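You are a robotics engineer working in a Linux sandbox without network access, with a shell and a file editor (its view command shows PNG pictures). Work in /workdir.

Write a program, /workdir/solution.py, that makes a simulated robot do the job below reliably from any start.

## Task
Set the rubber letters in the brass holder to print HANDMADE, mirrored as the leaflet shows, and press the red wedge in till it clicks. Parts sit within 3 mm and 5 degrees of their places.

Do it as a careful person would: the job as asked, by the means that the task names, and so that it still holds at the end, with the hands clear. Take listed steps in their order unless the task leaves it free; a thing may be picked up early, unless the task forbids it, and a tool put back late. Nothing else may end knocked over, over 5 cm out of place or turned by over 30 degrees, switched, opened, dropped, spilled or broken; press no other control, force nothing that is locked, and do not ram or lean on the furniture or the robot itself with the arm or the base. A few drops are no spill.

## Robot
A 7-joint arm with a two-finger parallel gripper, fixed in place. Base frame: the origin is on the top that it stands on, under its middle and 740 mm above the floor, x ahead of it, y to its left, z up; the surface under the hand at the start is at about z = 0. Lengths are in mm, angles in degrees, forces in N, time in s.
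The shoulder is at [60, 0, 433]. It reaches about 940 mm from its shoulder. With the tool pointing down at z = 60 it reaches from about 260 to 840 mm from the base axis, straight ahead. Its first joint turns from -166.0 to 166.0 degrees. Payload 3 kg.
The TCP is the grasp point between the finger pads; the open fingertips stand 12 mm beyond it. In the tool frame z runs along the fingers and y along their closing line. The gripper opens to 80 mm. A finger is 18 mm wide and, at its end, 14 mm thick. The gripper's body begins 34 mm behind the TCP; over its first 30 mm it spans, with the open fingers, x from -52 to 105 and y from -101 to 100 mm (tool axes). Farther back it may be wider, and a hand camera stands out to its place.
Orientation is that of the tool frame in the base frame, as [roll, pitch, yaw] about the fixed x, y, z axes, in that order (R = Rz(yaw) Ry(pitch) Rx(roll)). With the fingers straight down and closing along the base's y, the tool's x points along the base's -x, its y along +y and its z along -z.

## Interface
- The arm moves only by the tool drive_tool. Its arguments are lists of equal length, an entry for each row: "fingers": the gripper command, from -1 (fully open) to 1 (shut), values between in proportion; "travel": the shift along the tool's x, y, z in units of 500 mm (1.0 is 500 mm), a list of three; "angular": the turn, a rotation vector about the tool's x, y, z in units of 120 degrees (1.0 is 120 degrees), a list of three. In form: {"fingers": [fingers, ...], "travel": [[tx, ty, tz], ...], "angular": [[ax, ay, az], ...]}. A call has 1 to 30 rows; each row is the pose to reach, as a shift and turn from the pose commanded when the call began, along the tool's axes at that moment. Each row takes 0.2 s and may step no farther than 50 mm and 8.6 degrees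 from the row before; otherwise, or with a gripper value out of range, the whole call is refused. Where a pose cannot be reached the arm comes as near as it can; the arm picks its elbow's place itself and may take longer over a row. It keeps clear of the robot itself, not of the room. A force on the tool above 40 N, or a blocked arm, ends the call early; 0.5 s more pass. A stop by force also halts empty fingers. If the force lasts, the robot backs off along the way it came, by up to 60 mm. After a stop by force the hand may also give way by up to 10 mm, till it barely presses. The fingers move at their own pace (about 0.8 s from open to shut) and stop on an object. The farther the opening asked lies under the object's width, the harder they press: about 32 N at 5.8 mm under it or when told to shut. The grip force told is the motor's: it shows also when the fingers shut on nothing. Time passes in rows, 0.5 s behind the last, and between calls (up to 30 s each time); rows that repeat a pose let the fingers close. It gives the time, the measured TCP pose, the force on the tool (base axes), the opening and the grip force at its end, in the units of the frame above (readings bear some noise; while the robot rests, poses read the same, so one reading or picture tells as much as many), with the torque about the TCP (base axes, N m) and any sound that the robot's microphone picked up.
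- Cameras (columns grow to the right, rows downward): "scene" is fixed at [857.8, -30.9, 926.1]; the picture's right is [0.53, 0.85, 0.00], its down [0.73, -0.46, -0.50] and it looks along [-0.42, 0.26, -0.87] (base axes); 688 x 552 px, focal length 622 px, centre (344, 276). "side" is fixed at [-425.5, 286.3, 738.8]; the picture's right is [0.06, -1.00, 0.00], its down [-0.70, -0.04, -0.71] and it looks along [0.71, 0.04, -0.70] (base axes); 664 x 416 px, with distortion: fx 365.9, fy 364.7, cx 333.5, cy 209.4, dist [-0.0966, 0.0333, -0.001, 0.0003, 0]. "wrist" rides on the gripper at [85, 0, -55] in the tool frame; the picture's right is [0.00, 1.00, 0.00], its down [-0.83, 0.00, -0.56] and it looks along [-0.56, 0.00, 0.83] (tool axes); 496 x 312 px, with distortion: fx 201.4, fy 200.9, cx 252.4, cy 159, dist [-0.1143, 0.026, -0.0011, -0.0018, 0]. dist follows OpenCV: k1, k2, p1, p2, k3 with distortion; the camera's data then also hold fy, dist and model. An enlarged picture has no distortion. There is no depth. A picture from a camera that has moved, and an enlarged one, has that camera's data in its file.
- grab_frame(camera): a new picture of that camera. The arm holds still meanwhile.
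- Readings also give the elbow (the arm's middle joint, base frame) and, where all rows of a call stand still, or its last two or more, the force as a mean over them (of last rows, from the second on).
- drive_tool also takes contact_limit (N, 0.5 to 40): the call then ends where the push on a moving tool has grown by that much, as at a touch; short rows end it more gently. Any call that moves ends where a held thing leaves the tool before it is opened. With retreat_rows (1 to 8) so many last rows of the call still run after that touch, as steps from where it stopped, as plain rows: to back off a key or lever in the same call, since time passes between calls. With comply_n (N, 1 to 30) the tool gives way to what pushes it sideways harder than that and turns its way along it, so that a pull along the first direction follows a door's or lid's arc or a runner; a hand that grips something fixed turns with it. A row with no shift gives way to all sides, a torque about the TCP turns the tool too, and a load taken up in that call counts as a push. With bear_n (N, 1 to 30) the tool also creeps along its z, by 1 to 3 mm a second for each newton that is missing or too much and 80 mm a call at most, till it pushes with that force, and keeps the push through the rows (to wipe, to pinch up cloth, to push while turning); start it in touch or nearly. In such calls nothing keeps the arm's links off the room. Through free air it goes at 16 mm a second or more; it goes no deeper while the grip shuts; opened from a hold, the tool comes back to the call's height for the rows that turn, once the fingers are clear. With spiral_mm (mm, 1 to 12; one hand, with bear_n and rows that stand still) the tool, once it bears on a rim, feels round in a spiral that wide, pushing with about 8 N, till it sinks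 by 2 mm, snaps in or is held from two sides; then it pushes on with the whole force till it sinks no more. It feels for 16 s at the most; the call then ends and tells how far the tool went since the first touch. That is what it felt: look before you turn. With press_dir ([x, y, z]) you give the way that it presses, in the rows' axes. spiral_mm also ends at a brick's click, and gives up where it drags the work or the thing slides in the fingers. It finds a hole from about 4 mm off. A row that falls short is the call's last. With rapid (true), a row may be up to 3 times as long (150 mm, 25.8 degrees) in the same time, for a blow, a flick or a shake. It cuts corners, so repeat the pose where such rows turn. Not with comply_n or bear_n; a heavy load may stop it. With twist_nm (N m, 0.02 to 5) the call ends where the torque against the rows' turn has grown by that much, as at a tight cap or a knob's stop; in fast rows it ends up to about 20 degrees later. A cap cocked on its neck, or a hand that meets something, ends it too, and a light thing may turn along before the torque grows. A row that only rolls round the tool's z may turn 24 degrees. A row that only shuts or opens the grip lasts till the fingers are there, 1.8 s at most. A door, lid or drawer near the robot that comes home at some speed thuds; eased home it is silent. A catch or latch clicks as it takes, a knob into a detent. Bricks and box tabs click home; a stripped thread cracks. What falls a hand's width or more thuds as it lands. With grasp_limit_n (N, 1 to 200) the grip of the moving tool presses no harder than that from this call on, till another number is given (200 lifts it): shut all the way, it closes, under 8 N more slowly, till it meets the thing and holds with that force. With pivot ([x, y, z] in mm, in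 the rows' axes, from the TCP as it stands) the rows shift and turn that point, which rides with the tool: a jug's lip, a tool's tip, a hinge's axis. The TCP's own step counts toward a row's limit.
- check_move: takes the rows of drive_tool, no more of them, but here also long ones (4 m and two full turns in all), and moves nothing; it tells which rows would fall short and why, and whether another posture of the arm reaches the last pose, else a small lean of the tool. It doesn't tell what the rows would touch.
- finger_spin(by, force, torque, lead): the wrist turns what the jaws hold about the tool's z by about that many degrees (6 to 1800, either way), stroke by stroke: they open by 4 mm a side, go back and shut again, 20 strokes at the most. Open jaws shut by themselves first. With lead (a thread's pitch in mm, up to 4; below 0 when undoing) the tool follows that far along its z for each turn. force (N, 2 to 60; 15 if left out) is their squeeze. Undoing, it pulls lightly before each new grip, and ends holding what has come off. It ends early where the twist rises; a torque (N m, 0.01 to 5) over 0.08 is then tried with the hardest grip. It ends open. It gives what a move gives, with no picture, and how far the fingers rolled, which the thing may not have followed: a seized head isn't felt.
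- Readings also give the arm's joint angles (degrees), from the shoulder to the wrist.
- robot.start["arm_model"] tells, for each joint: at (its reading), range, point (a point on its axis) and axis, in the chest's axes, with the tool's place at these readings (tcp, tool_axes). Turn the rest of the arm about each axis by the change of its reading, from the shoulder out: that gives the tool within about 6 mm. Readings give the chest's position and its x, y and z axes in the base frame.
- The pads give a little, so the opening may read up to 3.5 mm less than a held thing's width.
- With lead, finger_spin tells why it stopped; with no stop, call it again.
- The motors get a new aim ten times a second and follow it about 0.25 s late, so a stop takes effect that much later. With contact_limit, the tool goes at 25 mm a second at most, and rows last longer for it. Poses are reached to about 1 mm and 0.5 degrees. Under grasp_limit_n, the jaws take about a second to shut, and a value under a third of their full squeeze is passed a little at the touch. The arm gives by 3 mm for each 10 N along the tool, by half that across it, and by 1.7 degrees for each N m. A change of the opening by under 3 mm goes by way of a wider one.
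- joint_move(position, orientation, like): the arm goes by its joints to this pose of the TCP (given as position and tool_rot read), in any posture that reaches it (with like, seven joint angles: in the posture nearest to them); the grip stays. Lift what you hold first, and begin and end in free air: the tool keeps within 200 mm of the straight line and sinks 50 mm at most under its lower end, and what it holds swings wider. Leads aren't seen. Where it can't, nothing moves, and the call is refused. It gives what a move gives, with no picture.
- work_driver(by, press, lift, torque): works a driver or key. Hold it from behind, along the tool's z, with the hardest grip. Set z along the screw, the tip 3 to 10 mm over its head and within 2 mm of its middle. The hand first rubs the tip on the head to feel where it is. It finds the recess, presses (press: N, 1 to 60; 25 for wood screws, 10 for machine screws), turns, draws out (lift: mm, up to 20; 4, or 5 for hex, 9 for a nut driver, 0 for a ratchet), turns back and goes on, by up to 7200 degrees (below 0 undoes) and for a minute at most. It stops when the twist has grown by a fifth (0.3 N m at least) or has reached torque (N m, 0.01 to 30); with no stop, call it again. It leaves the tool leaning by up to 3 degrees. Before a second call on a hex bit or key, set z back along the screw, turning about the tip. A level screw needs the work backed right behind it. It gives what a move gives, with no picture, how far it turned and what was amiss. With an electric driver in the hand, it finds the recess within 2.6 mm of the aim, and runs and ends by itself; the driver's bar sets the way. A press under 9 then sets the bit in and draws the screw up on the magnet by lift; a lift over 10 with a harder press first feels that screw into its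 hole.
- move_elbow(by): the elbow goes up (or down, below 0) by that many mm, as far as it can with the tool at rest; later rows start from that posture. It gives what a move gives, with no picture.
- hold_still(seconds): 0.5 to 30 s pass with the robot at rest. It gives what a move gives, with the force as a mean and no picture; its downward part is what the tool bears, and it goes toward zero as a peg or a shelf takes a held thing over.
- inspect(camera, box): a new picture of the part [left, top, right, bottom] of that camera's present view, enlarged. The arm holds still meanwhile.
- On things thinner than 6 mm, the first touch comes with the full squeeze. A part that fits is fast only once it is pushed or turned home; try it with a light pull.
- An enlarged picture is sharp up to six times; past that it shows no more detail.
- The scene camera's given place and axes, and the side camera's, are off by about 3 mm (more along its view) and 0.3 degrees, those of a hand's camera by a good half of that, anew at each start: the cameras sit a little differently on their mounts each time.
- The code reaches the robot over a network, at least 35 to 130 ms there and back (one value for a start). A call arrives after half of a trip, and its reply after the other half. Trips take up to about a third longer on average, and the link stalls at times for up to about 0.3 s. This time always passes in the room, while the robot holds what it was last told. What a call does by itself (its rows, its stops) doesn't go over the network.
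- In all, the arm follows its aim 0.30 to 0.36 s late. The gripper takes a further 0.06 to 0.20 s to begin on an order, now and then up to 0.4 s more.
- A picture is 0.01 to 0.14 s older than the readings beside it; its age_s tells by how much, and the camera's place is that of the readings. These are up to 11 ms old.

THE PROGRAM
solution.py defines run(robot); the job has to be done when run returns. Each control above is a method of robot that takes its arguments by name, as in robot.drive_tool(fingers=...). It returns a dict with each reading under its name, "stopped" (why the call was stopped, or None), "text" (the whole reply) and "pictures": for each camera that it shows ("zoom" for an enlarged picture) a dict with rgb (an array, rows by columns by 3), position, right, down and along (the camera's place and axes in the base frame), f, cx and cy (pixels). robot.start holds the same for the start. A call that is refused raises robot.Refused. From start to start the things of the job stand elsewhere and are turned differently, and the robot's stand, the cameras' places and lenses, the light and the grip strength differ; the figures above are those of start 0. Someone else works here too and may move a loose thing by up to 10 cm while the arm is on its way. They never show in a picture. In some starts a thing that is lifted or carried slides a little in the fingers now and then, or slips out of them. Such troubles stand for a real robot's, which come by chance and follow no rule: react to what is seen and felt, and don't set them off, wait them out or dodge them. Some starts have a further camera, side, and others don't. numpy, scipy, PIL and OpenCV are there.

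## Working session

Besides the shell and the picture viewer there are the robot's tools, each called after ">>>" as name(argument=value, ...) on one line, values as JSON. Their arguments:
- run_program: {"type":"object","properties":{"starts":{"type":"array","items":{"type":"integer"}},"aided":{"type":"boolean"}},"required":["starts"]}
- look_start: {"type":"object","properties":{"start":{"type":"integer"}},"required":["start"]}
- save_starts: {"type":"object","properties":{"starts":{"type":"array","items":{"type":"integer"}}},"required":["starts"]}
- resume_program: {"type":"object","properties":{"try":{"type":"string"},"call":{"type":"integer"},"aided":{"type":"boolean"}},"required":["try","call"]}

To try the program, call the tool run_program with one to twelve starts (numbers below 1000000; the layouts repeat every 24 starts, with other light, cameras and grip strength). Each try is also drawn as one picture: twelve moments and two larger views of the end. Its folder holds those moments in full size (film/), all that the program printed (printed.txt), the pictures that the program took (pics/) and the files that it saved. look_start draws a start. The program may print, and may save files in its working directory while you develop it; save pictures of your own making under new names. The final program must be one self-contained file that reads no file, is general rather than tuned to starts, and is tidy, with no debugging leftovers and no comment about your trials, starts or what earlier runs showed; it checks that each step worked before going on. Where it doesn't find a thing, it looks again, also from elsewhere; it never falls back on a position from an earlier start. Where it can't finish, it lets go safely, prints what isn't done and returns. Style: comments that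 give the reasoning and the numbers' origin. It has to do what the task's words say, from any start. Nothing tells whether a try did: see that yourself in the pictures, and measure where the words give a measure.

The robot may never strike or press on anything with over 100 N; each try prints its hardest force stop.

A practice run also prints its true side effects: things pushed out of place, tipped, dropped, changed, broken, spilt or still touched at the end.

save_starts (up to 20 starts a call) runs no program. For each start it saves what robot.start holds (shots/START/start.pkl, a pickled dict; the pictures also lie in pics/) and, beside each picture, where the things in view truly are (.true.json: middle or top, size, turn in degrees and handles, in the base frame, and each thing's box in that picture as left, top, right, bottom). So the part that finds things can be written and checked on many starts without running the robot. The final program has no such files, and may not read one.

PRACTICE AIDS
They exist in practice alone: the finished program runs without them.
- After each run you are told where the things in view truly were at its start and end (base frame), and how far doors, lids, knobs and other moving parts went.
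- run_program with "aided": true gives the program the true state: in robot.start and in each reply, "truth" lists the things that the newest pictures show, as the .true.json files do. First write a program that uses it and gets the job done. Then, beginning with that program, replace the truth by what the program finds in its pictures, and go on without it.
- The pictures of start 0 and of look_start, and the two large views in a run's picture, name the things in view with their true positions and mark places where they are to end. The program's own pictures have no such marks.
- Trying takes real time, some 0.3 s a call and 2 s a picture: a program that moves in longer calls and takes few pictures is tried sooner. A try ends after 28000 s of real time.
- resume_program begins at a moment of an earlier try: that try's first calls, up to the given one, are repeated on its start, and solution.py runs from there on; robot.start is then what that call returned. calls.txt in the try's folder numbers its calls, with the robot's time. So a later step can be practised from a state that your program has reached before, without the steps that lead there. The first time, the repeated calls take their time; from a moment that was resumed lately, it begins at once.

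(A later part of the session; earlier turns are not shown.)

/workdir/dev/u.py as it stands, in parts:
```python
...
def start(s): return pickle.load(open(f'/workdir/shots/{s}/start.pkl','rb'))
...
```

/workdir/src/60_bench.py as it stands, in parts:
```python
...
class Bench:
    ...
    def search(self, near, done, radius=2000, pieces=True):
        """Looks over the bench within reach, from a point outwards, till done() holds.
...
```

```bash
cd /workdir && sed -n 956,1030p solution.py; sed -n 1836,2214p solution.py
```

```text
class Stuck(Exception):
    """A step cannot be done."""


class Arm:
    """The robot's controls, in terms of poses."""

    def __init__(self, robot):
        self.robot, self.kinematics = robot, Kinematics(robot.start)
        self.room = None
        self.reply, self.opening_asked = robot.start, 80.0
        self.load = None  # the box of what is held, in the tool frame
        self.drops = []  # the places where it slipped out
        self.mount, self.sounds = np.eye(4), []
        self.lens = View(robot.start["pictures"]["wrist"])

    @property
    def tool(self):
        angles = Rotation.from_euler("xyz", self.reply["tool_rot"], degrees=True)
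        return pose(self.reply["position"], angles.as_matrix())

    @property
    def joints(self):
        return np.array(self.reply["joint angles"], float)

    def call(self, control, **arguments):
        """Works a control and keeps its readings; false if it was refused or stopped."""
        try:
            self.reply = control(**arguments)
        except self.robot.Refused:
            return False
        self.sounds += [line for line in self.reply["text"].splitlines() if line.startswith("heard")]
        if self.load is not None and self.reply["opening"] < EMPTY:
            self.load = None
            self.drops.append(self.tool[:3, 3])
        return not self.reply["stopped"]

    def drive(self, steps, **options):
        """One call of drive_tool; each row is a shift and a rotation vector in the tool's axes."""
        steps = np.atleast_2d(steps).astype(float)
        return self.call(self.robot.drive_tool, fingers=[float(1 - self.opening_asked / 40)] * len(steps),
                         travel=(steps[:, :3] / 500).tolist(), angular=(steps[:, 3:] / 120).tolist(), **options)

    def move(self, goal, row=25.0, **options):
        """A straight move in rows of that length, and of 6 degrees at most; false if it was stopped."""
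        while True:
            step = step_of(inverse(self.tool) @ goal)
            rows = int(max(1, np.ceil(length(step[:3]) / row), np.ceil(length(step[3:]) / 6)))
            if not self.drive(np.outer(np.arange(1, min(rows, 30) + 1) / rows, step), **options):
                return False
            if rows <= 30:
                return True

    def settle(self, goal, within=0.35):
        """Trims the pose. The joints have about 0.5 mm of play, so full corrections would overshoot."""
        for _ in range(5):
            step = step_of(inverse(self.tool) @ goal)
            if length(step[:2]) < within and abs(step[2]) < 2 * within and length(step[3:]) < 0.5:
                break
            self.drive(step * (0.6 if length(step[:3]) < 2 else 1.0))

    def grip(self, opening):
        """Asks for an opening, waits for the fingers and gives the opening that they have reached."""
        self.opening_asked = float(np.clip(opening, 0, 80))
        self.drive(np.zeros(6))
        self.drive(np.zeros((2, 6)))
        return self.reply["opening"]

    def body(self):
        """Points on the fingers and on what they hold."""
        fingers = finger_points(self.reply["opening"])
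        if self.load is None:
            return fingers
        return np.vstack([fingers, apply(self.load[0], skin(-self.load[1], self.load[1], 10))])

def squared(held):
    """A piece's pose in the hand once the pads lie flat on it: centred, with an axis along the closing line."""
    axis = held[:3, np.abs(held[1, :3]).argmax()]
    align = Rotation.align_vectors([(0, np.sign(axis[1]), 0)], [axis])[0].as_matrix()
    return pose(held[:3, 3] * (1, 0, 1), align @ held[:3, :3])


class Job:
    """The steps of the leaflet, each taken from what the bench shows at that moment."""

    def __init__(self, robot):
        self.arm = Arm(robot)
        self.bench = self.planner = None
        self.clicked = False
        self.row_checks = 0
        self.slack = 0.0  # how far the last piece of the row stands short of its slot

    def survey(self):
        """Finds the leaflet, which gives the room; then the holder, the camera's true place and the pieces."""
        arm = self.arm
        views = [View(picture) for picture in arm.robot.start["pictures"].values()]
        leaflet, score = locate_leaflet(views)
        for _ in range(3):
            # The leaflet correlates by 0.55 and more, a wrong place by under 0.4.
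            if score < 0.45:
                arm.move(shift(z=20) @ arm.tool @ turn("z", -80), contact_limit=5)
                views.append(arm.frame())
                leaflet, score = locate_leaflet(views)
        if score < 0.45:
            raise Stuck("the leaflet was not found")
        # The leaflet may stand 7 degrees askew, so till the wall is measured it is kept 30 mm farther off.
        arm.room, near = Room(arm.kinematics, leaflet, leaflet @ shift(y=-30)), []
        for x in (-120, 120):
            azimuths = [heading(-leaflet[:3, 1]) + off for off in (-20, 0, 20)]
            if arm.look_from(apply(leaflet, (x, 20, 90)), 380, (40, 55), azimuths):
                near.append(arm.frame())
        closer, score = locate_leaflet(near, leaflet) if near else (leaflet, 0)
        leaflet = closer if score > 0.45 else leaflet
        arm.room = Room(arm.kinematics, leaflet, square_to_wall(views + near, leaflet, arm.room.screens))
        self.bench = Bench(arm)
        self.planner = Planner(self.bench)
        for least in (0.67, 0.63, 0.55):  # if new looks fit no better, it is the pictures that are poor
            self.bench.find_holder()
            if self.bench.calibrate(least):
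                break
        self.bench.take_stock()

    def leave(self, tool, shifts):
        """Backs out along a way from a tool pose; if it rubs on something, once more and slower."""
        for step in shifts:
            if not self.arm.move(pose(step) @ tool, 6, contact_limit=8):
                self.arm.move(pose(step) @ tool, 3, contact_limit=15)

    def take(self, piece, grip):
        """Grips a piece and lifts it, looking again on the way down; gives the grip as it came out, or None."""
        arm, bench, planned, known = self.arm, self.bench, piece.pose, (piece.name, piece.oriented)
        arm.grip(grip.width + PLAY)
        shifts, tool = grip.way.shifts, planned @ inverse(grip.held)
        if not arm.travel(grip.way.joints):
            self.planner.failures.append(tool)
            return None
        bench.look()
        for other in list(bench.loose):
            if other is not piece and length(other.centre - piece.centre) < 65 and not other.seen_closely:
                bench.see(other)
        for level in reversed(range(len(shifts))):
            free = piece in bench.loose and arm.move(pose(shifts[level]) @ tool, 6, contact_limit=5)
            if free:
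                bench.see(piece)
            elif piece in bench.loose:
                self.planner.failures.append(tool)
            # A small change of the piece's pose is followed; a larger one, or a new reading, needs a new plan.
            distance, angle = apart(planned, piece.pose)
            fresh = piece.pose @ inverse(grip.held)
            room = self.planner.crowding(fresh, [grip.width + PLAY], bench.obstacles(piece), least=0.3)
            if not (free and piece in bench.loose and distance < 6 and angle < 8 and np.isfinite(room[0])
                    and (not known[1] or known == (piece.name, piece.oriented))):
                self.leave(tool, shifts[level:])
                return None
            tool = fresh
        arm.move(pose(shifts[0]) @ tool, 3, contact_limit=5)
        arm.move(tool, 2, contact_limit=4)
        if apart(arm.tool, tool)[0] > 2.5:
            # A finger has met something unseen: the next plan keeps both off where they are now.
            tips = [arm.tool @ turn("z", side) @ shift(y=grip.width / 2 + PLAY / 2) for side in (0, 180)]
            bench.bumps += [box(tip, (-9, 0, FINGERTIP), (9, 14, FINGERTIP + 6)) for tip in tips]
        elif arm.grip(0) > EMPTY:
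            held = inverse(arm.tool) @ piece.pose
            # The pads square the piece up, unless it jams by its edges as it stood.
            if not grip.askew or arm.reply["opening"] < 2 * np.abs(squared(held)[1, :3]) @ piece.shape.half + 1.5:
                held = squared(held)
            arm.load = (held, piece.shape.half)
            bench.loose.remove(piece)
            self.leave(arm.tool, shifts)
            return grip._replace(held=held)
        self.planner.failures.append(tool)
        arm.grip(grip.width + PLAY)
        self.leave(tool, shifts)
        return None

    def see_hold(self, piece, grip):
        """The grip with the piece as it now sits in the fingers, where it may have slid."""
        arm, held = self.arm, grip.held
        if arm.load is None or apart(held, squared(held))[1] > 1:
            return grip
        arm.load = None  # it must not hide itself
        view, axes = arm.zoom(apply(arm.tool @ held, piece.shape.vertices), 12), arm.tool[:3, :3]

        def refit(step):
            start = arm.tool @ shift(step[0], 0, step[1]) @ turn("y", step[2]) @ held
            return fit([view], piece.shape, start, (2, 0.3, 2, 0.3, 4, 0.3), axes, (2.5, 1.6, 1, 0.7, 0.5))

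        def merit(found):
            """Seen end on, a piece fits about as well turned; but it slides and turns only a little."""
            distance, angle = apart(arm.tool @ held, found[0])
            return found[1] - 0.006 * distance - 0.012 * angle

        T, share = refit((0, 0, 0))
        if share < 0.82:
            steps = itertools.product((0, -2.5, 2.5, -5, 5), (0, 3, 7), (0, -10, 10))
            T, share = max(map(refit, steps), key=merit)
        if share > 0.5:
            # The piece is in the middle of the fingers. What it seems to be off is the camera's error,
            # which is in the holder's pose as well, and cancels if it is kept.
            held = inverse(arm.tool) @ T
            held = shift(y=np.clip(held[1, 3], -1.5, 1.5)) @ squared(held)
        arm.load = (held, piece.shape.half)
        return grip._replace(held=held)

    def bring(self, piece, grip, slot):
        """Takes the piece in the hand to its slot, or to a spot on the bench, and lets go of it there.

        Each place is looked at on arrival. After four tries for the slot, the bench has to do.
        """
        arm, bench, planner = self.arm, self.bench, self.planner
        back = Place(piece.pose, grip.way, False)
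        for attempt in range(7):
            slot = slot if attempt < 4 else None
            place = planner.place(piece, grip, slot) or back
            if place.in_slot and arm.load is not None:
                # Above a slot the hand hides the holder's ends, so it is measured on the way there.
                bench.find_holder(1 if grip.held[0, 0] > 0 else -1)
                place = planner.place(piece, grip, slot) or back
            holder, arrived = bench.holder, arm.load is not None and arm.travel(place.way.joints)
            if arm.load is None:
                bench.lost = arm.drops[-1]
                return
            if not arrived:
                planner.failures.append(place.pose @ inverse(grip.held))
                continue
            bench.look()
            grip = self.see_hold(piece, grip)
            if not place.in_slot:
                if place is back or planner.spot_free(piece, grip, place):
                    return self.set_down(piece, grip, place)
            elif planner.blockers(slot):
                slot = None
            elif bench.holder is holder and planner.slot_place(piece, grip.held, grip.width, slot, 0.2):
                if self.insert(piece, grip, slot, place.way):
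                    return
                slot = slot if bench.check_row() and attempt == 0 else None
        raise Stuck("no place to set a piece down could be reached")

    def release(self, piece, grip, way, floors):
        """Opens the fingers, backs out and counts the piece as loose where it was let go."""
        arm, bench, tool = self.arm, self.bench, self.arm.tool
        if arm.load is None:
            bench.lost = arm.drops[-1]
        else:
            piece.put(tool @ grip.held, floors)
            bench.loose.append(piece)
        arm.load = None
        arm.grip(grip.width + PLAY)
        self.leave(tool, way.shifts)

    def set_down(self, piece, grip, place):
        """Lowers a piece till it touches the bench."""
        tool = place.pose @ inverse(grip.held)
        if all(self.arm.move(pose(step) @ tool, 6, contact_limit=4) for step in [*place.way.shifts[::-1], 8 * UP]):
            self.arm.move(shift(z=-8) @ tool, 1, contact_limit=2.5)
        self.release(piece, grip, place.way, ON_BENCH)
        if piece in self.bench.loose:
            self.bench.see(piece)

    def insert(self, piece, grip, slot, way):
        """Lowers a piece into the channel a little beyond its slot, slides it up to the row and seats it.

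        False if it found no way in and is still held.
        """
        arm, target = self.arm, self.bench.holder @ slot

        def at(x, y, z):
            return target @ shift(x, y, z) @ inverse(grip.held)

        def offset():
            return (inverse(target) @ arm.tool @ grip.held)[:3, 3]

        # The foot is at the row's top 36 mm up and at the rim 16 mm up. The channel has 0.4 mm of play
        # a side and the foot a chamfer of 1 mm, so tries that far apart leave no gap between them.
        entries = np.array([(0, 0), (0, 1), (0, -1), (1.5, 2), (1.5, -2), (3, 0), (3, 1), (3, -1)])
        entries += (max(self.slack + 1.5, 2.5), 0)  # clear of the row's last piece by more than a pose is off
        arm.move(at(*entries[0], 42), 6, contact_limit=5)
        for x, y in entries:
            arm.move(at(x, y, max(offset()[2], 20)), 2, contact_limit=5)
            if arm.move(at(x, y, 20), 2, contact_limit=4):
                arm.settle(at(x, y, 20))
                arm.move(at(x, y, 8), 1.5, contact_limit=5)
            if arm.load is None or offset()[2] < 11:
                break
            arm.move(shift(z=4) @ arm.tool, 2)
        else:
            self.leave(at(*offset()[:2], 0), way.shifts)
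            return False
        if arm.load is not None:
            # Both moves aim past the slot and end by touch. A piece that rubs on the wall or has gaps
            # in the row to close needs a firmer push; the holder stays put up to about 10 N.
            for force in (2.5, 4, 5.5):
                arm.move(at(-1.2, *offset()[1:]), 0.6, contact_limit=force)
                if offset()[0] < 0.7:
                    break
            heard = len(arm.sounds)
            arm.move(at(*offset()[:2], -3), 1, contact_limit=5)
            if piece.shape is WEDGE:
                self.press(heard, 20)
        self.release(piece, grip, way, ON_HOLDER)
        return True

    def press(self, heard, force):
        """Pushes straight down, with that force at the most, till the wedge clicks."""
        arm = self.arm
        for _ in range(12):
            self.clicked |= any("snap" in sound or "click" in sound for sound in arm.sounds[heard:])
            if self.clicked or abs(arm.reply["force"][2]) > force:
                return
            arm.move(shift(z=-2) @ arm.tool, 0.7)

    def press_wedge(self, wedge, slot):
        """Presses the wedge in with the shut fingers' tips."""
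        arm = self.arm
        for tilt, yaw in itertools.product((0, 15, 30, -15), (0, 180)):
            held = inverse(shift(z=WEDGE.half[2] + 4) @ tool_down(yaw, tilt) @ shift(z=-FINGERTIP))
            place = self.planner.slot_place(wedge, held, 0, slot, 0.2)
            if place and arm.grip(0) < EMPTY and arm.travel(place.way.joints):
                heard, tool = len(arm.sounds), place.pose @ inverse(held)
                arm.move(pose(place.way.shifts[-1]) @ tool, 6, contact_limit=4)
                arm.move(shift(z=-6) @ tool, 2, contact_limit=4)
                self.press(heard, 30)
                self.leave(tool, place.way.shifts)
                return

    def drag_holder(self):
        """Draws the holder a little away from what leaves the hand no room at a slot."""
        arm, bench = self.arm, self.bench
        bench.find_holder()
        plan = None if self.planner.slots_roomy(bench.holder) else self.planner.holder_drag()
        if plan is None:
            return
        (grip, drag), planned = plan, bench.holder
        tool = planned @ inverse(grip.held)
        arm.grip(grip.width + PLAY)
        if arm.travel(grip.way.joints):
            bench.look()
            if bench.holder is planned and arm.move(tool, 2, contact_limit=4) and abs(arm.grip(0) - grip.width) < 4:
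                # The holder weighs 10 N, and sticks and slips at up to about twice that.
                if not arm.move(pose(drag) @ tool, 1, contact_limit=25):
                    arm.move(pose(drag) @ tool, 1, contact_limit=25)
                bench.set_holder(pose((arm.tool - tool)[:3, 3] * (1, 1, 0)) @ bench.holder)
            arm.grip(grip.width + PLAY)
            self.leave(arm.tool, grip.way.shifts)
        bench.find_holder()

    def confirm(self, piece):
        """Adds a piece that is about in the next slot to the row, if a look finds it seated."""
        bench, step = self.bench, len(self.bench.placed)
        if piece.shape is WEDGE and not self.clicked:
            self.press_wedge(piece, STEPS[step][1])
        bench.loose.remove(piece)
        bench.placed.append(piece)
        seated = bench.find_seated(step)
        bench.placed.pop()
        if seated and (piece.shape is LETTER or self.clicked):
            # The next piece will push this one up to the row, so it is counted as in its very slot.
            target = bench.holder @ STEPS[step][1]
            self.slack, seated.pose = apply(inverse(target), seated.centre)[0], target
            bench.placed.append(seated)
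            return True
        bench.loose.append(piece)
        return False

    def drop_suspicions(self):
        """Forgets what was only suspected to be in the way; it may be what bars every plan."""
        self.bench.bumps, self.bench.doubts, self.planner.failures = [], [], []

    def advance(self):
        """Does the next thing towards filling the first empty slot."""
        bench, planner = self.bench, self.planner
        name, slot = STEPS[len(bench.placed)]
        if name in bench.missing():
            bench.take_stock()
        wanted = sorted((piece for piece in bench.loose if piece.name == name),
                        key=lambda piece: length(piece.centre - (bench.holder @ slot)[:3, 3]))
        if wanted and length(apply(inverse(bench.holder @ slot), wanted[0].centre) * (1, 1, 0.3)) < 6:
            if self.confirm(wanted[0]):
                planner.failures = []
                # The wedge locks the row, so the row is checked before it and once more after it.
                # A piece that passes its own check time and again is not doubted for ever.
                if len(bench.placed) >= len(STEPS) - 1 and self.row_checks < 5:
                    self.row_checks += 1
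                    bench.check_row()
                return
        if self.clicked:
            raise Stuck(f"the wedge has locked the row, but {name} doesn't show in its place")
        if not planner.slots_roomy(bench.holder):
            self.drag_holder()
        # Only pieces of the job are moved; one that is upright and unnamed may be a spare letter.
        needed = [piece for piece in bench.loose if piece.name in dict(STEPS)] + bench.unread()
        blockers = [piece for piece in planner.blockers(slot) if piece not in wanted[:1]]
        aside = [piece for piece in needed if piece not in wanted
                 and (piece.name is None and name in bench.missing()
                      or any(length(piece.centre - other.centre) < 80 for other in wanted))]
        if not blockers + wanted + aside:
            raise Stuck(f"{name} was not found")
        for piece in blockers + wanted + aside:
            bench.study(piece)
            aim = slot if piece.name == name and piece.oriented and not blockers else None
            grip = piece in bench.loose and planner.grip(piece, aim)
            if grip:
                from_holder, grip = piece.floors == ON_HOLDER, self.take(piece, grip)
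                if grip:
                    self.bring(piece, grip, aim)
                if from_holder:  # the fingers may have caught its neighbour too
                    bench.check_row()
                return
        # Nothing can be gripped as things are known, so all is seen anew.
        self.drop_suspicions()
        for piece in blockers + wanted:
            if piece in bench.loose and self.arm.look_from(piece.centre, 200, (70, 55, 40)):
                bench.look()
                if piece in bench.loose:
                    bench.see(piece)

    def work(self):
        """Fills the slots in the leaflet's order."""
        self.survey()
        tries = collections.Counter()
        while len(self.bench.placed) < len(STEPS):
            step = len(self.bench.placed)
            tries[step] += 1
            # A piece that lies on its side takes three moves and a check; the rest is for mishaps.
            if tries[step] > 20:
                raise Stuck(f"{STEPS[step][0]} could not be set")
            if tries[step] % 5 == 0:
                self.drop_suspicions()
            self.advance()

    def stand_back(self):
        """Sets down whatever is still held, straight below, and ends with the hand open and high."""
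        arm = self.arm
        if arm.load is not None:
            top = arm.tool
            arm.move(pose(top[:3, 3] * (1, 1, 0), top[:3, :3]), 2, contact_limit=3)
            arm.load = None
            arm.grip(arm.reply["opening"] + PLAY)
            arm.move(top, 6, contact_limit=8)
        if self.bench is not None and self.bench.holder is not None:
            arm.look_from(self.bench.holder[:3, 3], 340, (70, 56))
            arm.grip(80)


def run(robot):
    """Does the job, or tells what of it is left; either way the hand ends empty and clear."""
    job = Job(robot)
    try:
        job.work()
        print("HANDMADE is set, and the wedge has clicked in.")
    except (Stuck, robot.Refused) as reason:
        done = len(job.bench.placed) if job.bench else 0
        print(f"Not finished: {reason}. Not done: {', '.join(name for name, _ in STEPS[done:])}.")
    job.stand_back()
```

```bash
cd /workdir && cat runs/027_start155/pics/017_zoom.json; echo; for s in 145 155; do awk '{printf "%s", substr($4,1,1)}' runs/027_start$s/calls.txt; echo; done; awk 'NF>4' runs/027_start155/calls.txt | head
```

```text
{"position": [448.3, 18.5, 300.6], "right": [-0.3442, -0.9389, -0.0013], "down": [-0.6037, 0.2203, 0.7661], "along": [-0.7191, 0.2644, -0.6427], "f": 534.6, "cx": 434.1, "cy": 324.8, "age_s": 0.017}
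jgjgjgijijijiiijijiiijgiiiiiiiiijgijgjgiddjgididididddddddjjijgidddddddddddddddiddjgdididdddddjijgiddddddddddddiddjgdididdddddjijgidddddddddddddddiddjgdididdddddjjijgidddddddddddddddiddjgdididdddddjijgiddddddddddddiddjgdididdddddjijgidddddddddddddddiddjgdididdddddjijgidddddddddddddddiddjjjgdidddjgdididdddddjjjjigjijgidddddddddddddddijiiiijiiiijjjiiijiddjjgdididdddddjjijgiddddddddddddddddddddddjdddddijiiiijiiiijjjiiiijdd
jjgjgjgiijjgijjijijjjiiijjjjijiiijgiiiiiiijgijjjijjgiijjjjjjijjijijijjgjjjgijjjjjgiiddjjjjgdididdddddjjijjgidddddddddddddddiddjjjjgdididdjjgiddjgdididdddddjigjjijjjgiddddddddddddddiddjgidididdddddjjijjgiddddddddddddddiddjgdididdddddjjigjjijjjgidddddddddddddddiddjjjgdididdddddjjjjgiddddddddiddjjjgdididdddddjjijgidddddddddddddddddddddijjiddjgidididdddddjjjjijjjgidddddddddddddddiddjjjgdididdddddjjjjgiddddddddiddjjjjgdididdddddjjijjgiddddddddddddddddddddddddiddjjjgdididdddddjjjijgiddddddddddddddddddddijjiiiijiiiijiiijjiddjjgdididdddddjjjgiddddddddijiddjgdididdddddjjjigjjijjjgiddddddddddddddddddddddijjjiiiijiiiijiiiijdd
```

```bash
cd /workdir && cat > /tmp/ev.py <<'EOF'
import re,glob
for d in sorted(glob.glob('runs/026_start*')+glob.glob('runs/027_start*'),key=lambda d:int(d.split('start')[1])):
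    s=''.join(l.split()[3][0] for l in open(d+'/calls.txt'))
    ev=[]
    for m in re.finditer(r'd{4,}',s):
        a,n=m.start(),len(m.group()); pre=s[max(0,a-3):a]
        if re.search(r'di$',pre) or re.search(r'dii$',pre): k='T'      # look on the way down, then grip and lift
        elif re.search(r'gi$',pre): k='S' if n<=10 else 'I'           # set down / insert
        else: k='?'
        ev.append((k,a+1,n))
    seq=''.join(k for k,_,_ in ev)
    odd=[f'{k}@{a}x{n}' for i,(k,a,n) in enumerate(ev) if k=='?' or (k=='T' and (i+1==len(ev) or ev[i+1][0]=='T')) or (k in'SI' and ev[i-1][0]!='T')]
    print(d[5:],seq,'T',seq.count('T'),'I',seq.count('I'),'S',seq.count('S'),odd)
EOF
python /tmp/ev.py
```

```text
027_start144 ?TITITITITSTITITITITI T 10 I 9 S 1 ['?@78x9']
027_start145 TITITITITITITITITI? T 9 I 9 S 0 ['?@398x5']
027_start146 TSTITITITITSTITITITS T 10 I 7 S 3 []
027_start147 TITITITITITITITITSTI T 10 I 9 S 1 []
027_start148 TITITITITITTITITITI T 10 I 9 S 0 ['T@276x8']
027_start149 TITITITITSTITITITSTITSTI T 12 I 9 S 3 []
027_start150 TITITITITSTSTITSTSTITITITI T 13 I 9 S 4 []
027_start151 TITITITSTITITITITITI T 10 I 9 S 1 []
027_start152 TSTSTTITSTSTTSTITITSTSTI T 13 I 4 S 7 ['T@146x6', 'T@272x7']
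027_start153 TITITSTSTITITITTSTSTITSTITSTI? T 15 I 8 S 6 ['T@323x6', '?@587x7']
027_start154 TSTITITITITITITSTITITI T 11 I 9 S 2 []
027_start155 TITITITITSTITITSTITITSTI T 12 I 9 S 3 []
026_start156 TITITITITITITITITSTI T 10 I 9 S 1 []
026_start157 TITSTITITITITITSTSTITITI? T 12 I 9 S 3 ['?@539x5']
026_start158 TITITITITSTITSTITSTITI T 11 I 8 S 3 []
026_start159 TITITITITITITTITITS T 10 I 8 S 1 ['T@317x4']
026_start160 TSTITITITITITITITI T 9 I 8 S 1 []
026_start161 TITSTITITSTSTITSTITITITI T 12 I 8 S 4 []
026_start162 TITITSTSTITITITITITITI T 11 I 9 S 2 []
026_start163 TITITITITITITITITS T 9 I 8 S 1 []
026_start164 TITITSTITSTITITSTS T 9 I 5 S 4 []
026_start165 TITITITTITITITITITI T 10 I 9 S 0 ['T@208x6']
026_start166 TITITITITITITITITI T 9 I 9 S 0 []
026_start167 TSTITITITITITITITITI T 10 I 9 S 1 []
```

```bash
cd /workdir && cat > /tmp/mont2.py <<'EOF'
import sys,glob,cv2,numpy as np
rows=[]
W,H=260,170
for spec in sys.argv[2:]:
    d,a=spec.split('@'); a=int(a)
    fs=sorted([(int(f.split('/')[-1].split('_')[0]),f) for f in glob.glob('runs/'+d+'/pics/*.png')])
    pre=[x for x in fs if x[0]<=a+1][-2:]; post=[x for x in fs if x[0]>a+1][:10]
    ims=[]
    for n,f in pre+post:
        im=cv2.resize(cv2.imread(f),(W,H),interpolation=cv2.INTER_AREA); im=np.clip(im*1.35,0,255).astype(np.uint8); cv2.putText(im,f'{d[-3:]}:{n}',(4,16),0,0.55,(0,255,255),1); ims.append(im)
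    while len(ims)<12: ims.append(np.zeros((H,W,3),np.uint8))
    rows+= [np.hstack(ims[:6]),np.hstack(ims[6:])]
cv2.imwrite(sys.argv[1],np.vstack(rows))
EOF
python /tmp/mont2.py /tmp/m1.png 027_start148@276 027_start152@146 027_start152@272; python /tmp/mont2.py /tmp/m2.png 027_start153@323 026_start159@317 026_start165@208
for x in 027_start148@276 027_start152@146 027_start152@272 027_start153@323 026_start159@317 026_start165@208; do d=${x%@*}; a=${x#*@}; echo -n "$x: "; sed -n "$((a-8)),$((a+45))p" runs/$d/calls.txt | awk '{printf "%s", substr($4,1,1)}'; echo; done
```

```text
027_start148@276: ddjgdididdddddddjjgdididdddddjijgidddddddddddddiddjjgd
027_start152@146: jjgidididdddddjjjigjjijgiddjgdididdddddjjijjgidddddddd
027_start152@272: jjjgdididddddddjjjgiddjjgdididdddddjjjjgiddddddddiddjj
027_start153@323: jjgidididdddddjjjjgiddjgdididdddddjjgiddddddddiddjjgdi
026_start159@317: djjgdididdddjgdididdddddjjijgiddddddddddddijjiddjjjgdi
026_start165@208: jjjgdididdddddjjjjgiddjgdididdddddjjjjijjgiddddddddddd
```

View /tmp/m1.png

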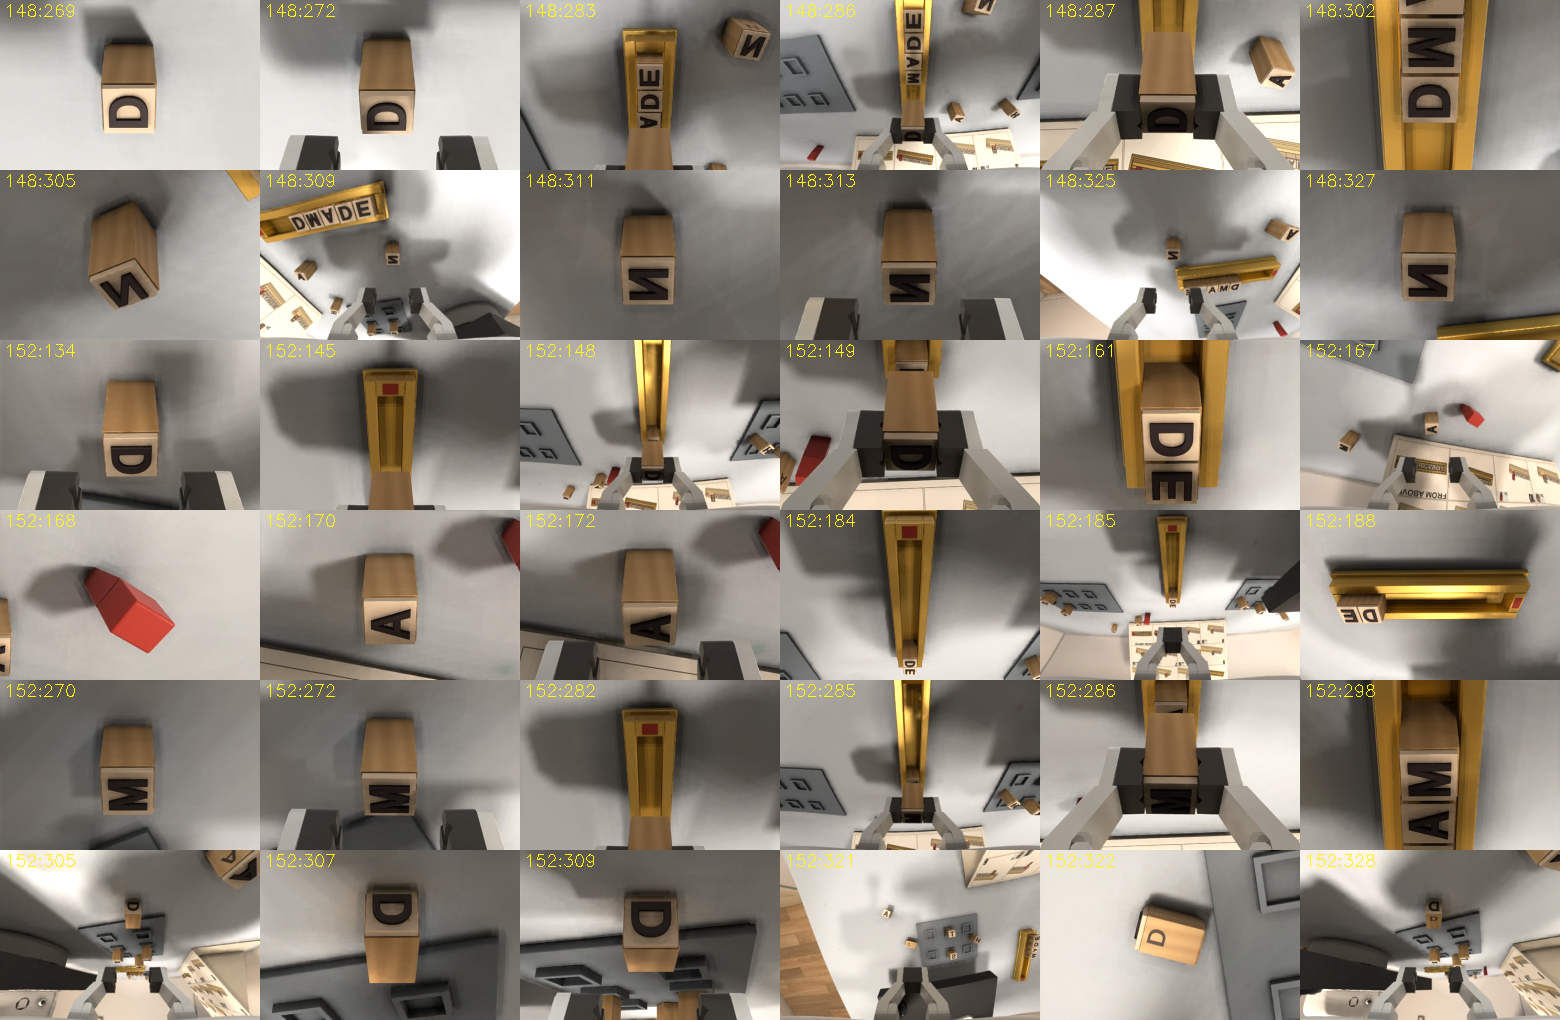

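View /tmp/m2.png

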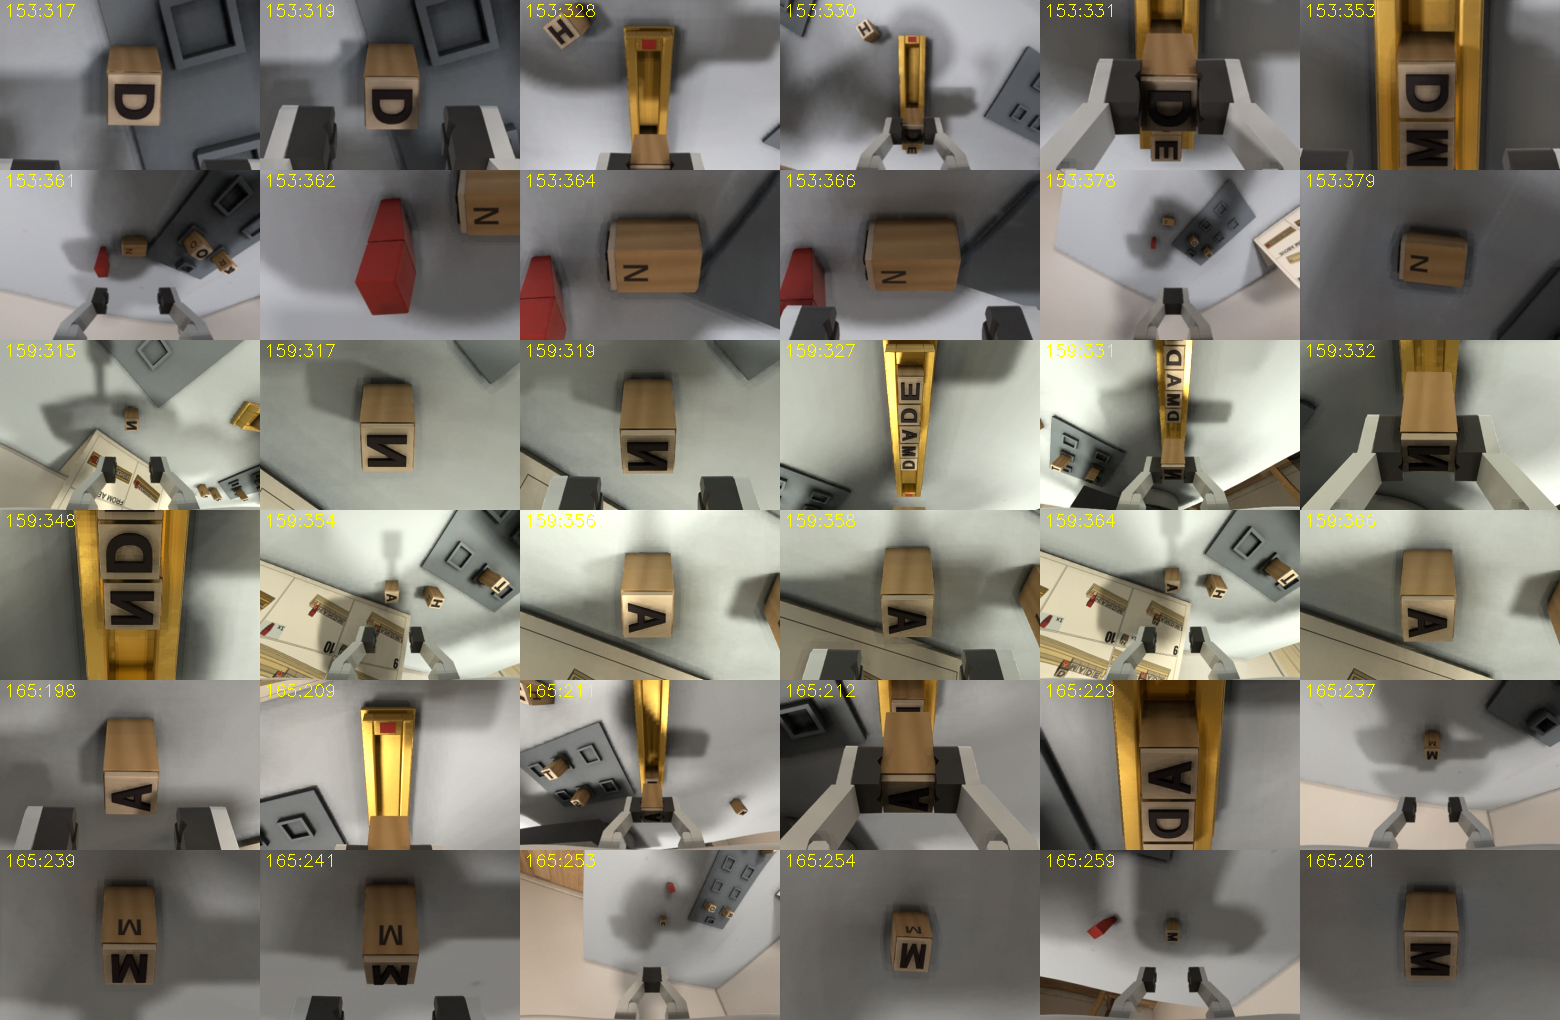

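```bash
cd /workdir && md5sum solution.py runs/026_start156/solution.py runs/027_start144/solution.py && python -m py_compile solution.py && grep -n -i -E "#.*\b(trial|trials|start|starts|run|runs|earlier|debug|todo|truth|aided)\b|print\(|open\(|sleep" solution.py
```

```text
5e49a0e3236c41b74b8a62c97cfb54bf  solution.py
5e49a0e3236c41b74b8a62c97cfb54bf  runs/026_start156/solution.py
5e49a0e3236c41b74b8a62c97cfb54bf  runs/027_start144/solution.py
182:# The leaflet: it is the one tall thing among the parts, and it tells how the bench runs
185:# Its frame: the origin is the middle of its lower edge, x runs along it, y points to the wall.
889:        # The forearm runs along its joint's axis, and comes to the wrist from one side.
1503:        # A glyph's strokes run 3 mm inside the block's edges and may pass for them. So the fit begins
2210:        print("HANDMADE is set, and the wedge has clicked in.")
2213:        print(f"Not finished: {reason}. Not done: {', '.join(name for name, _ in STEPS[done:])}.")
```

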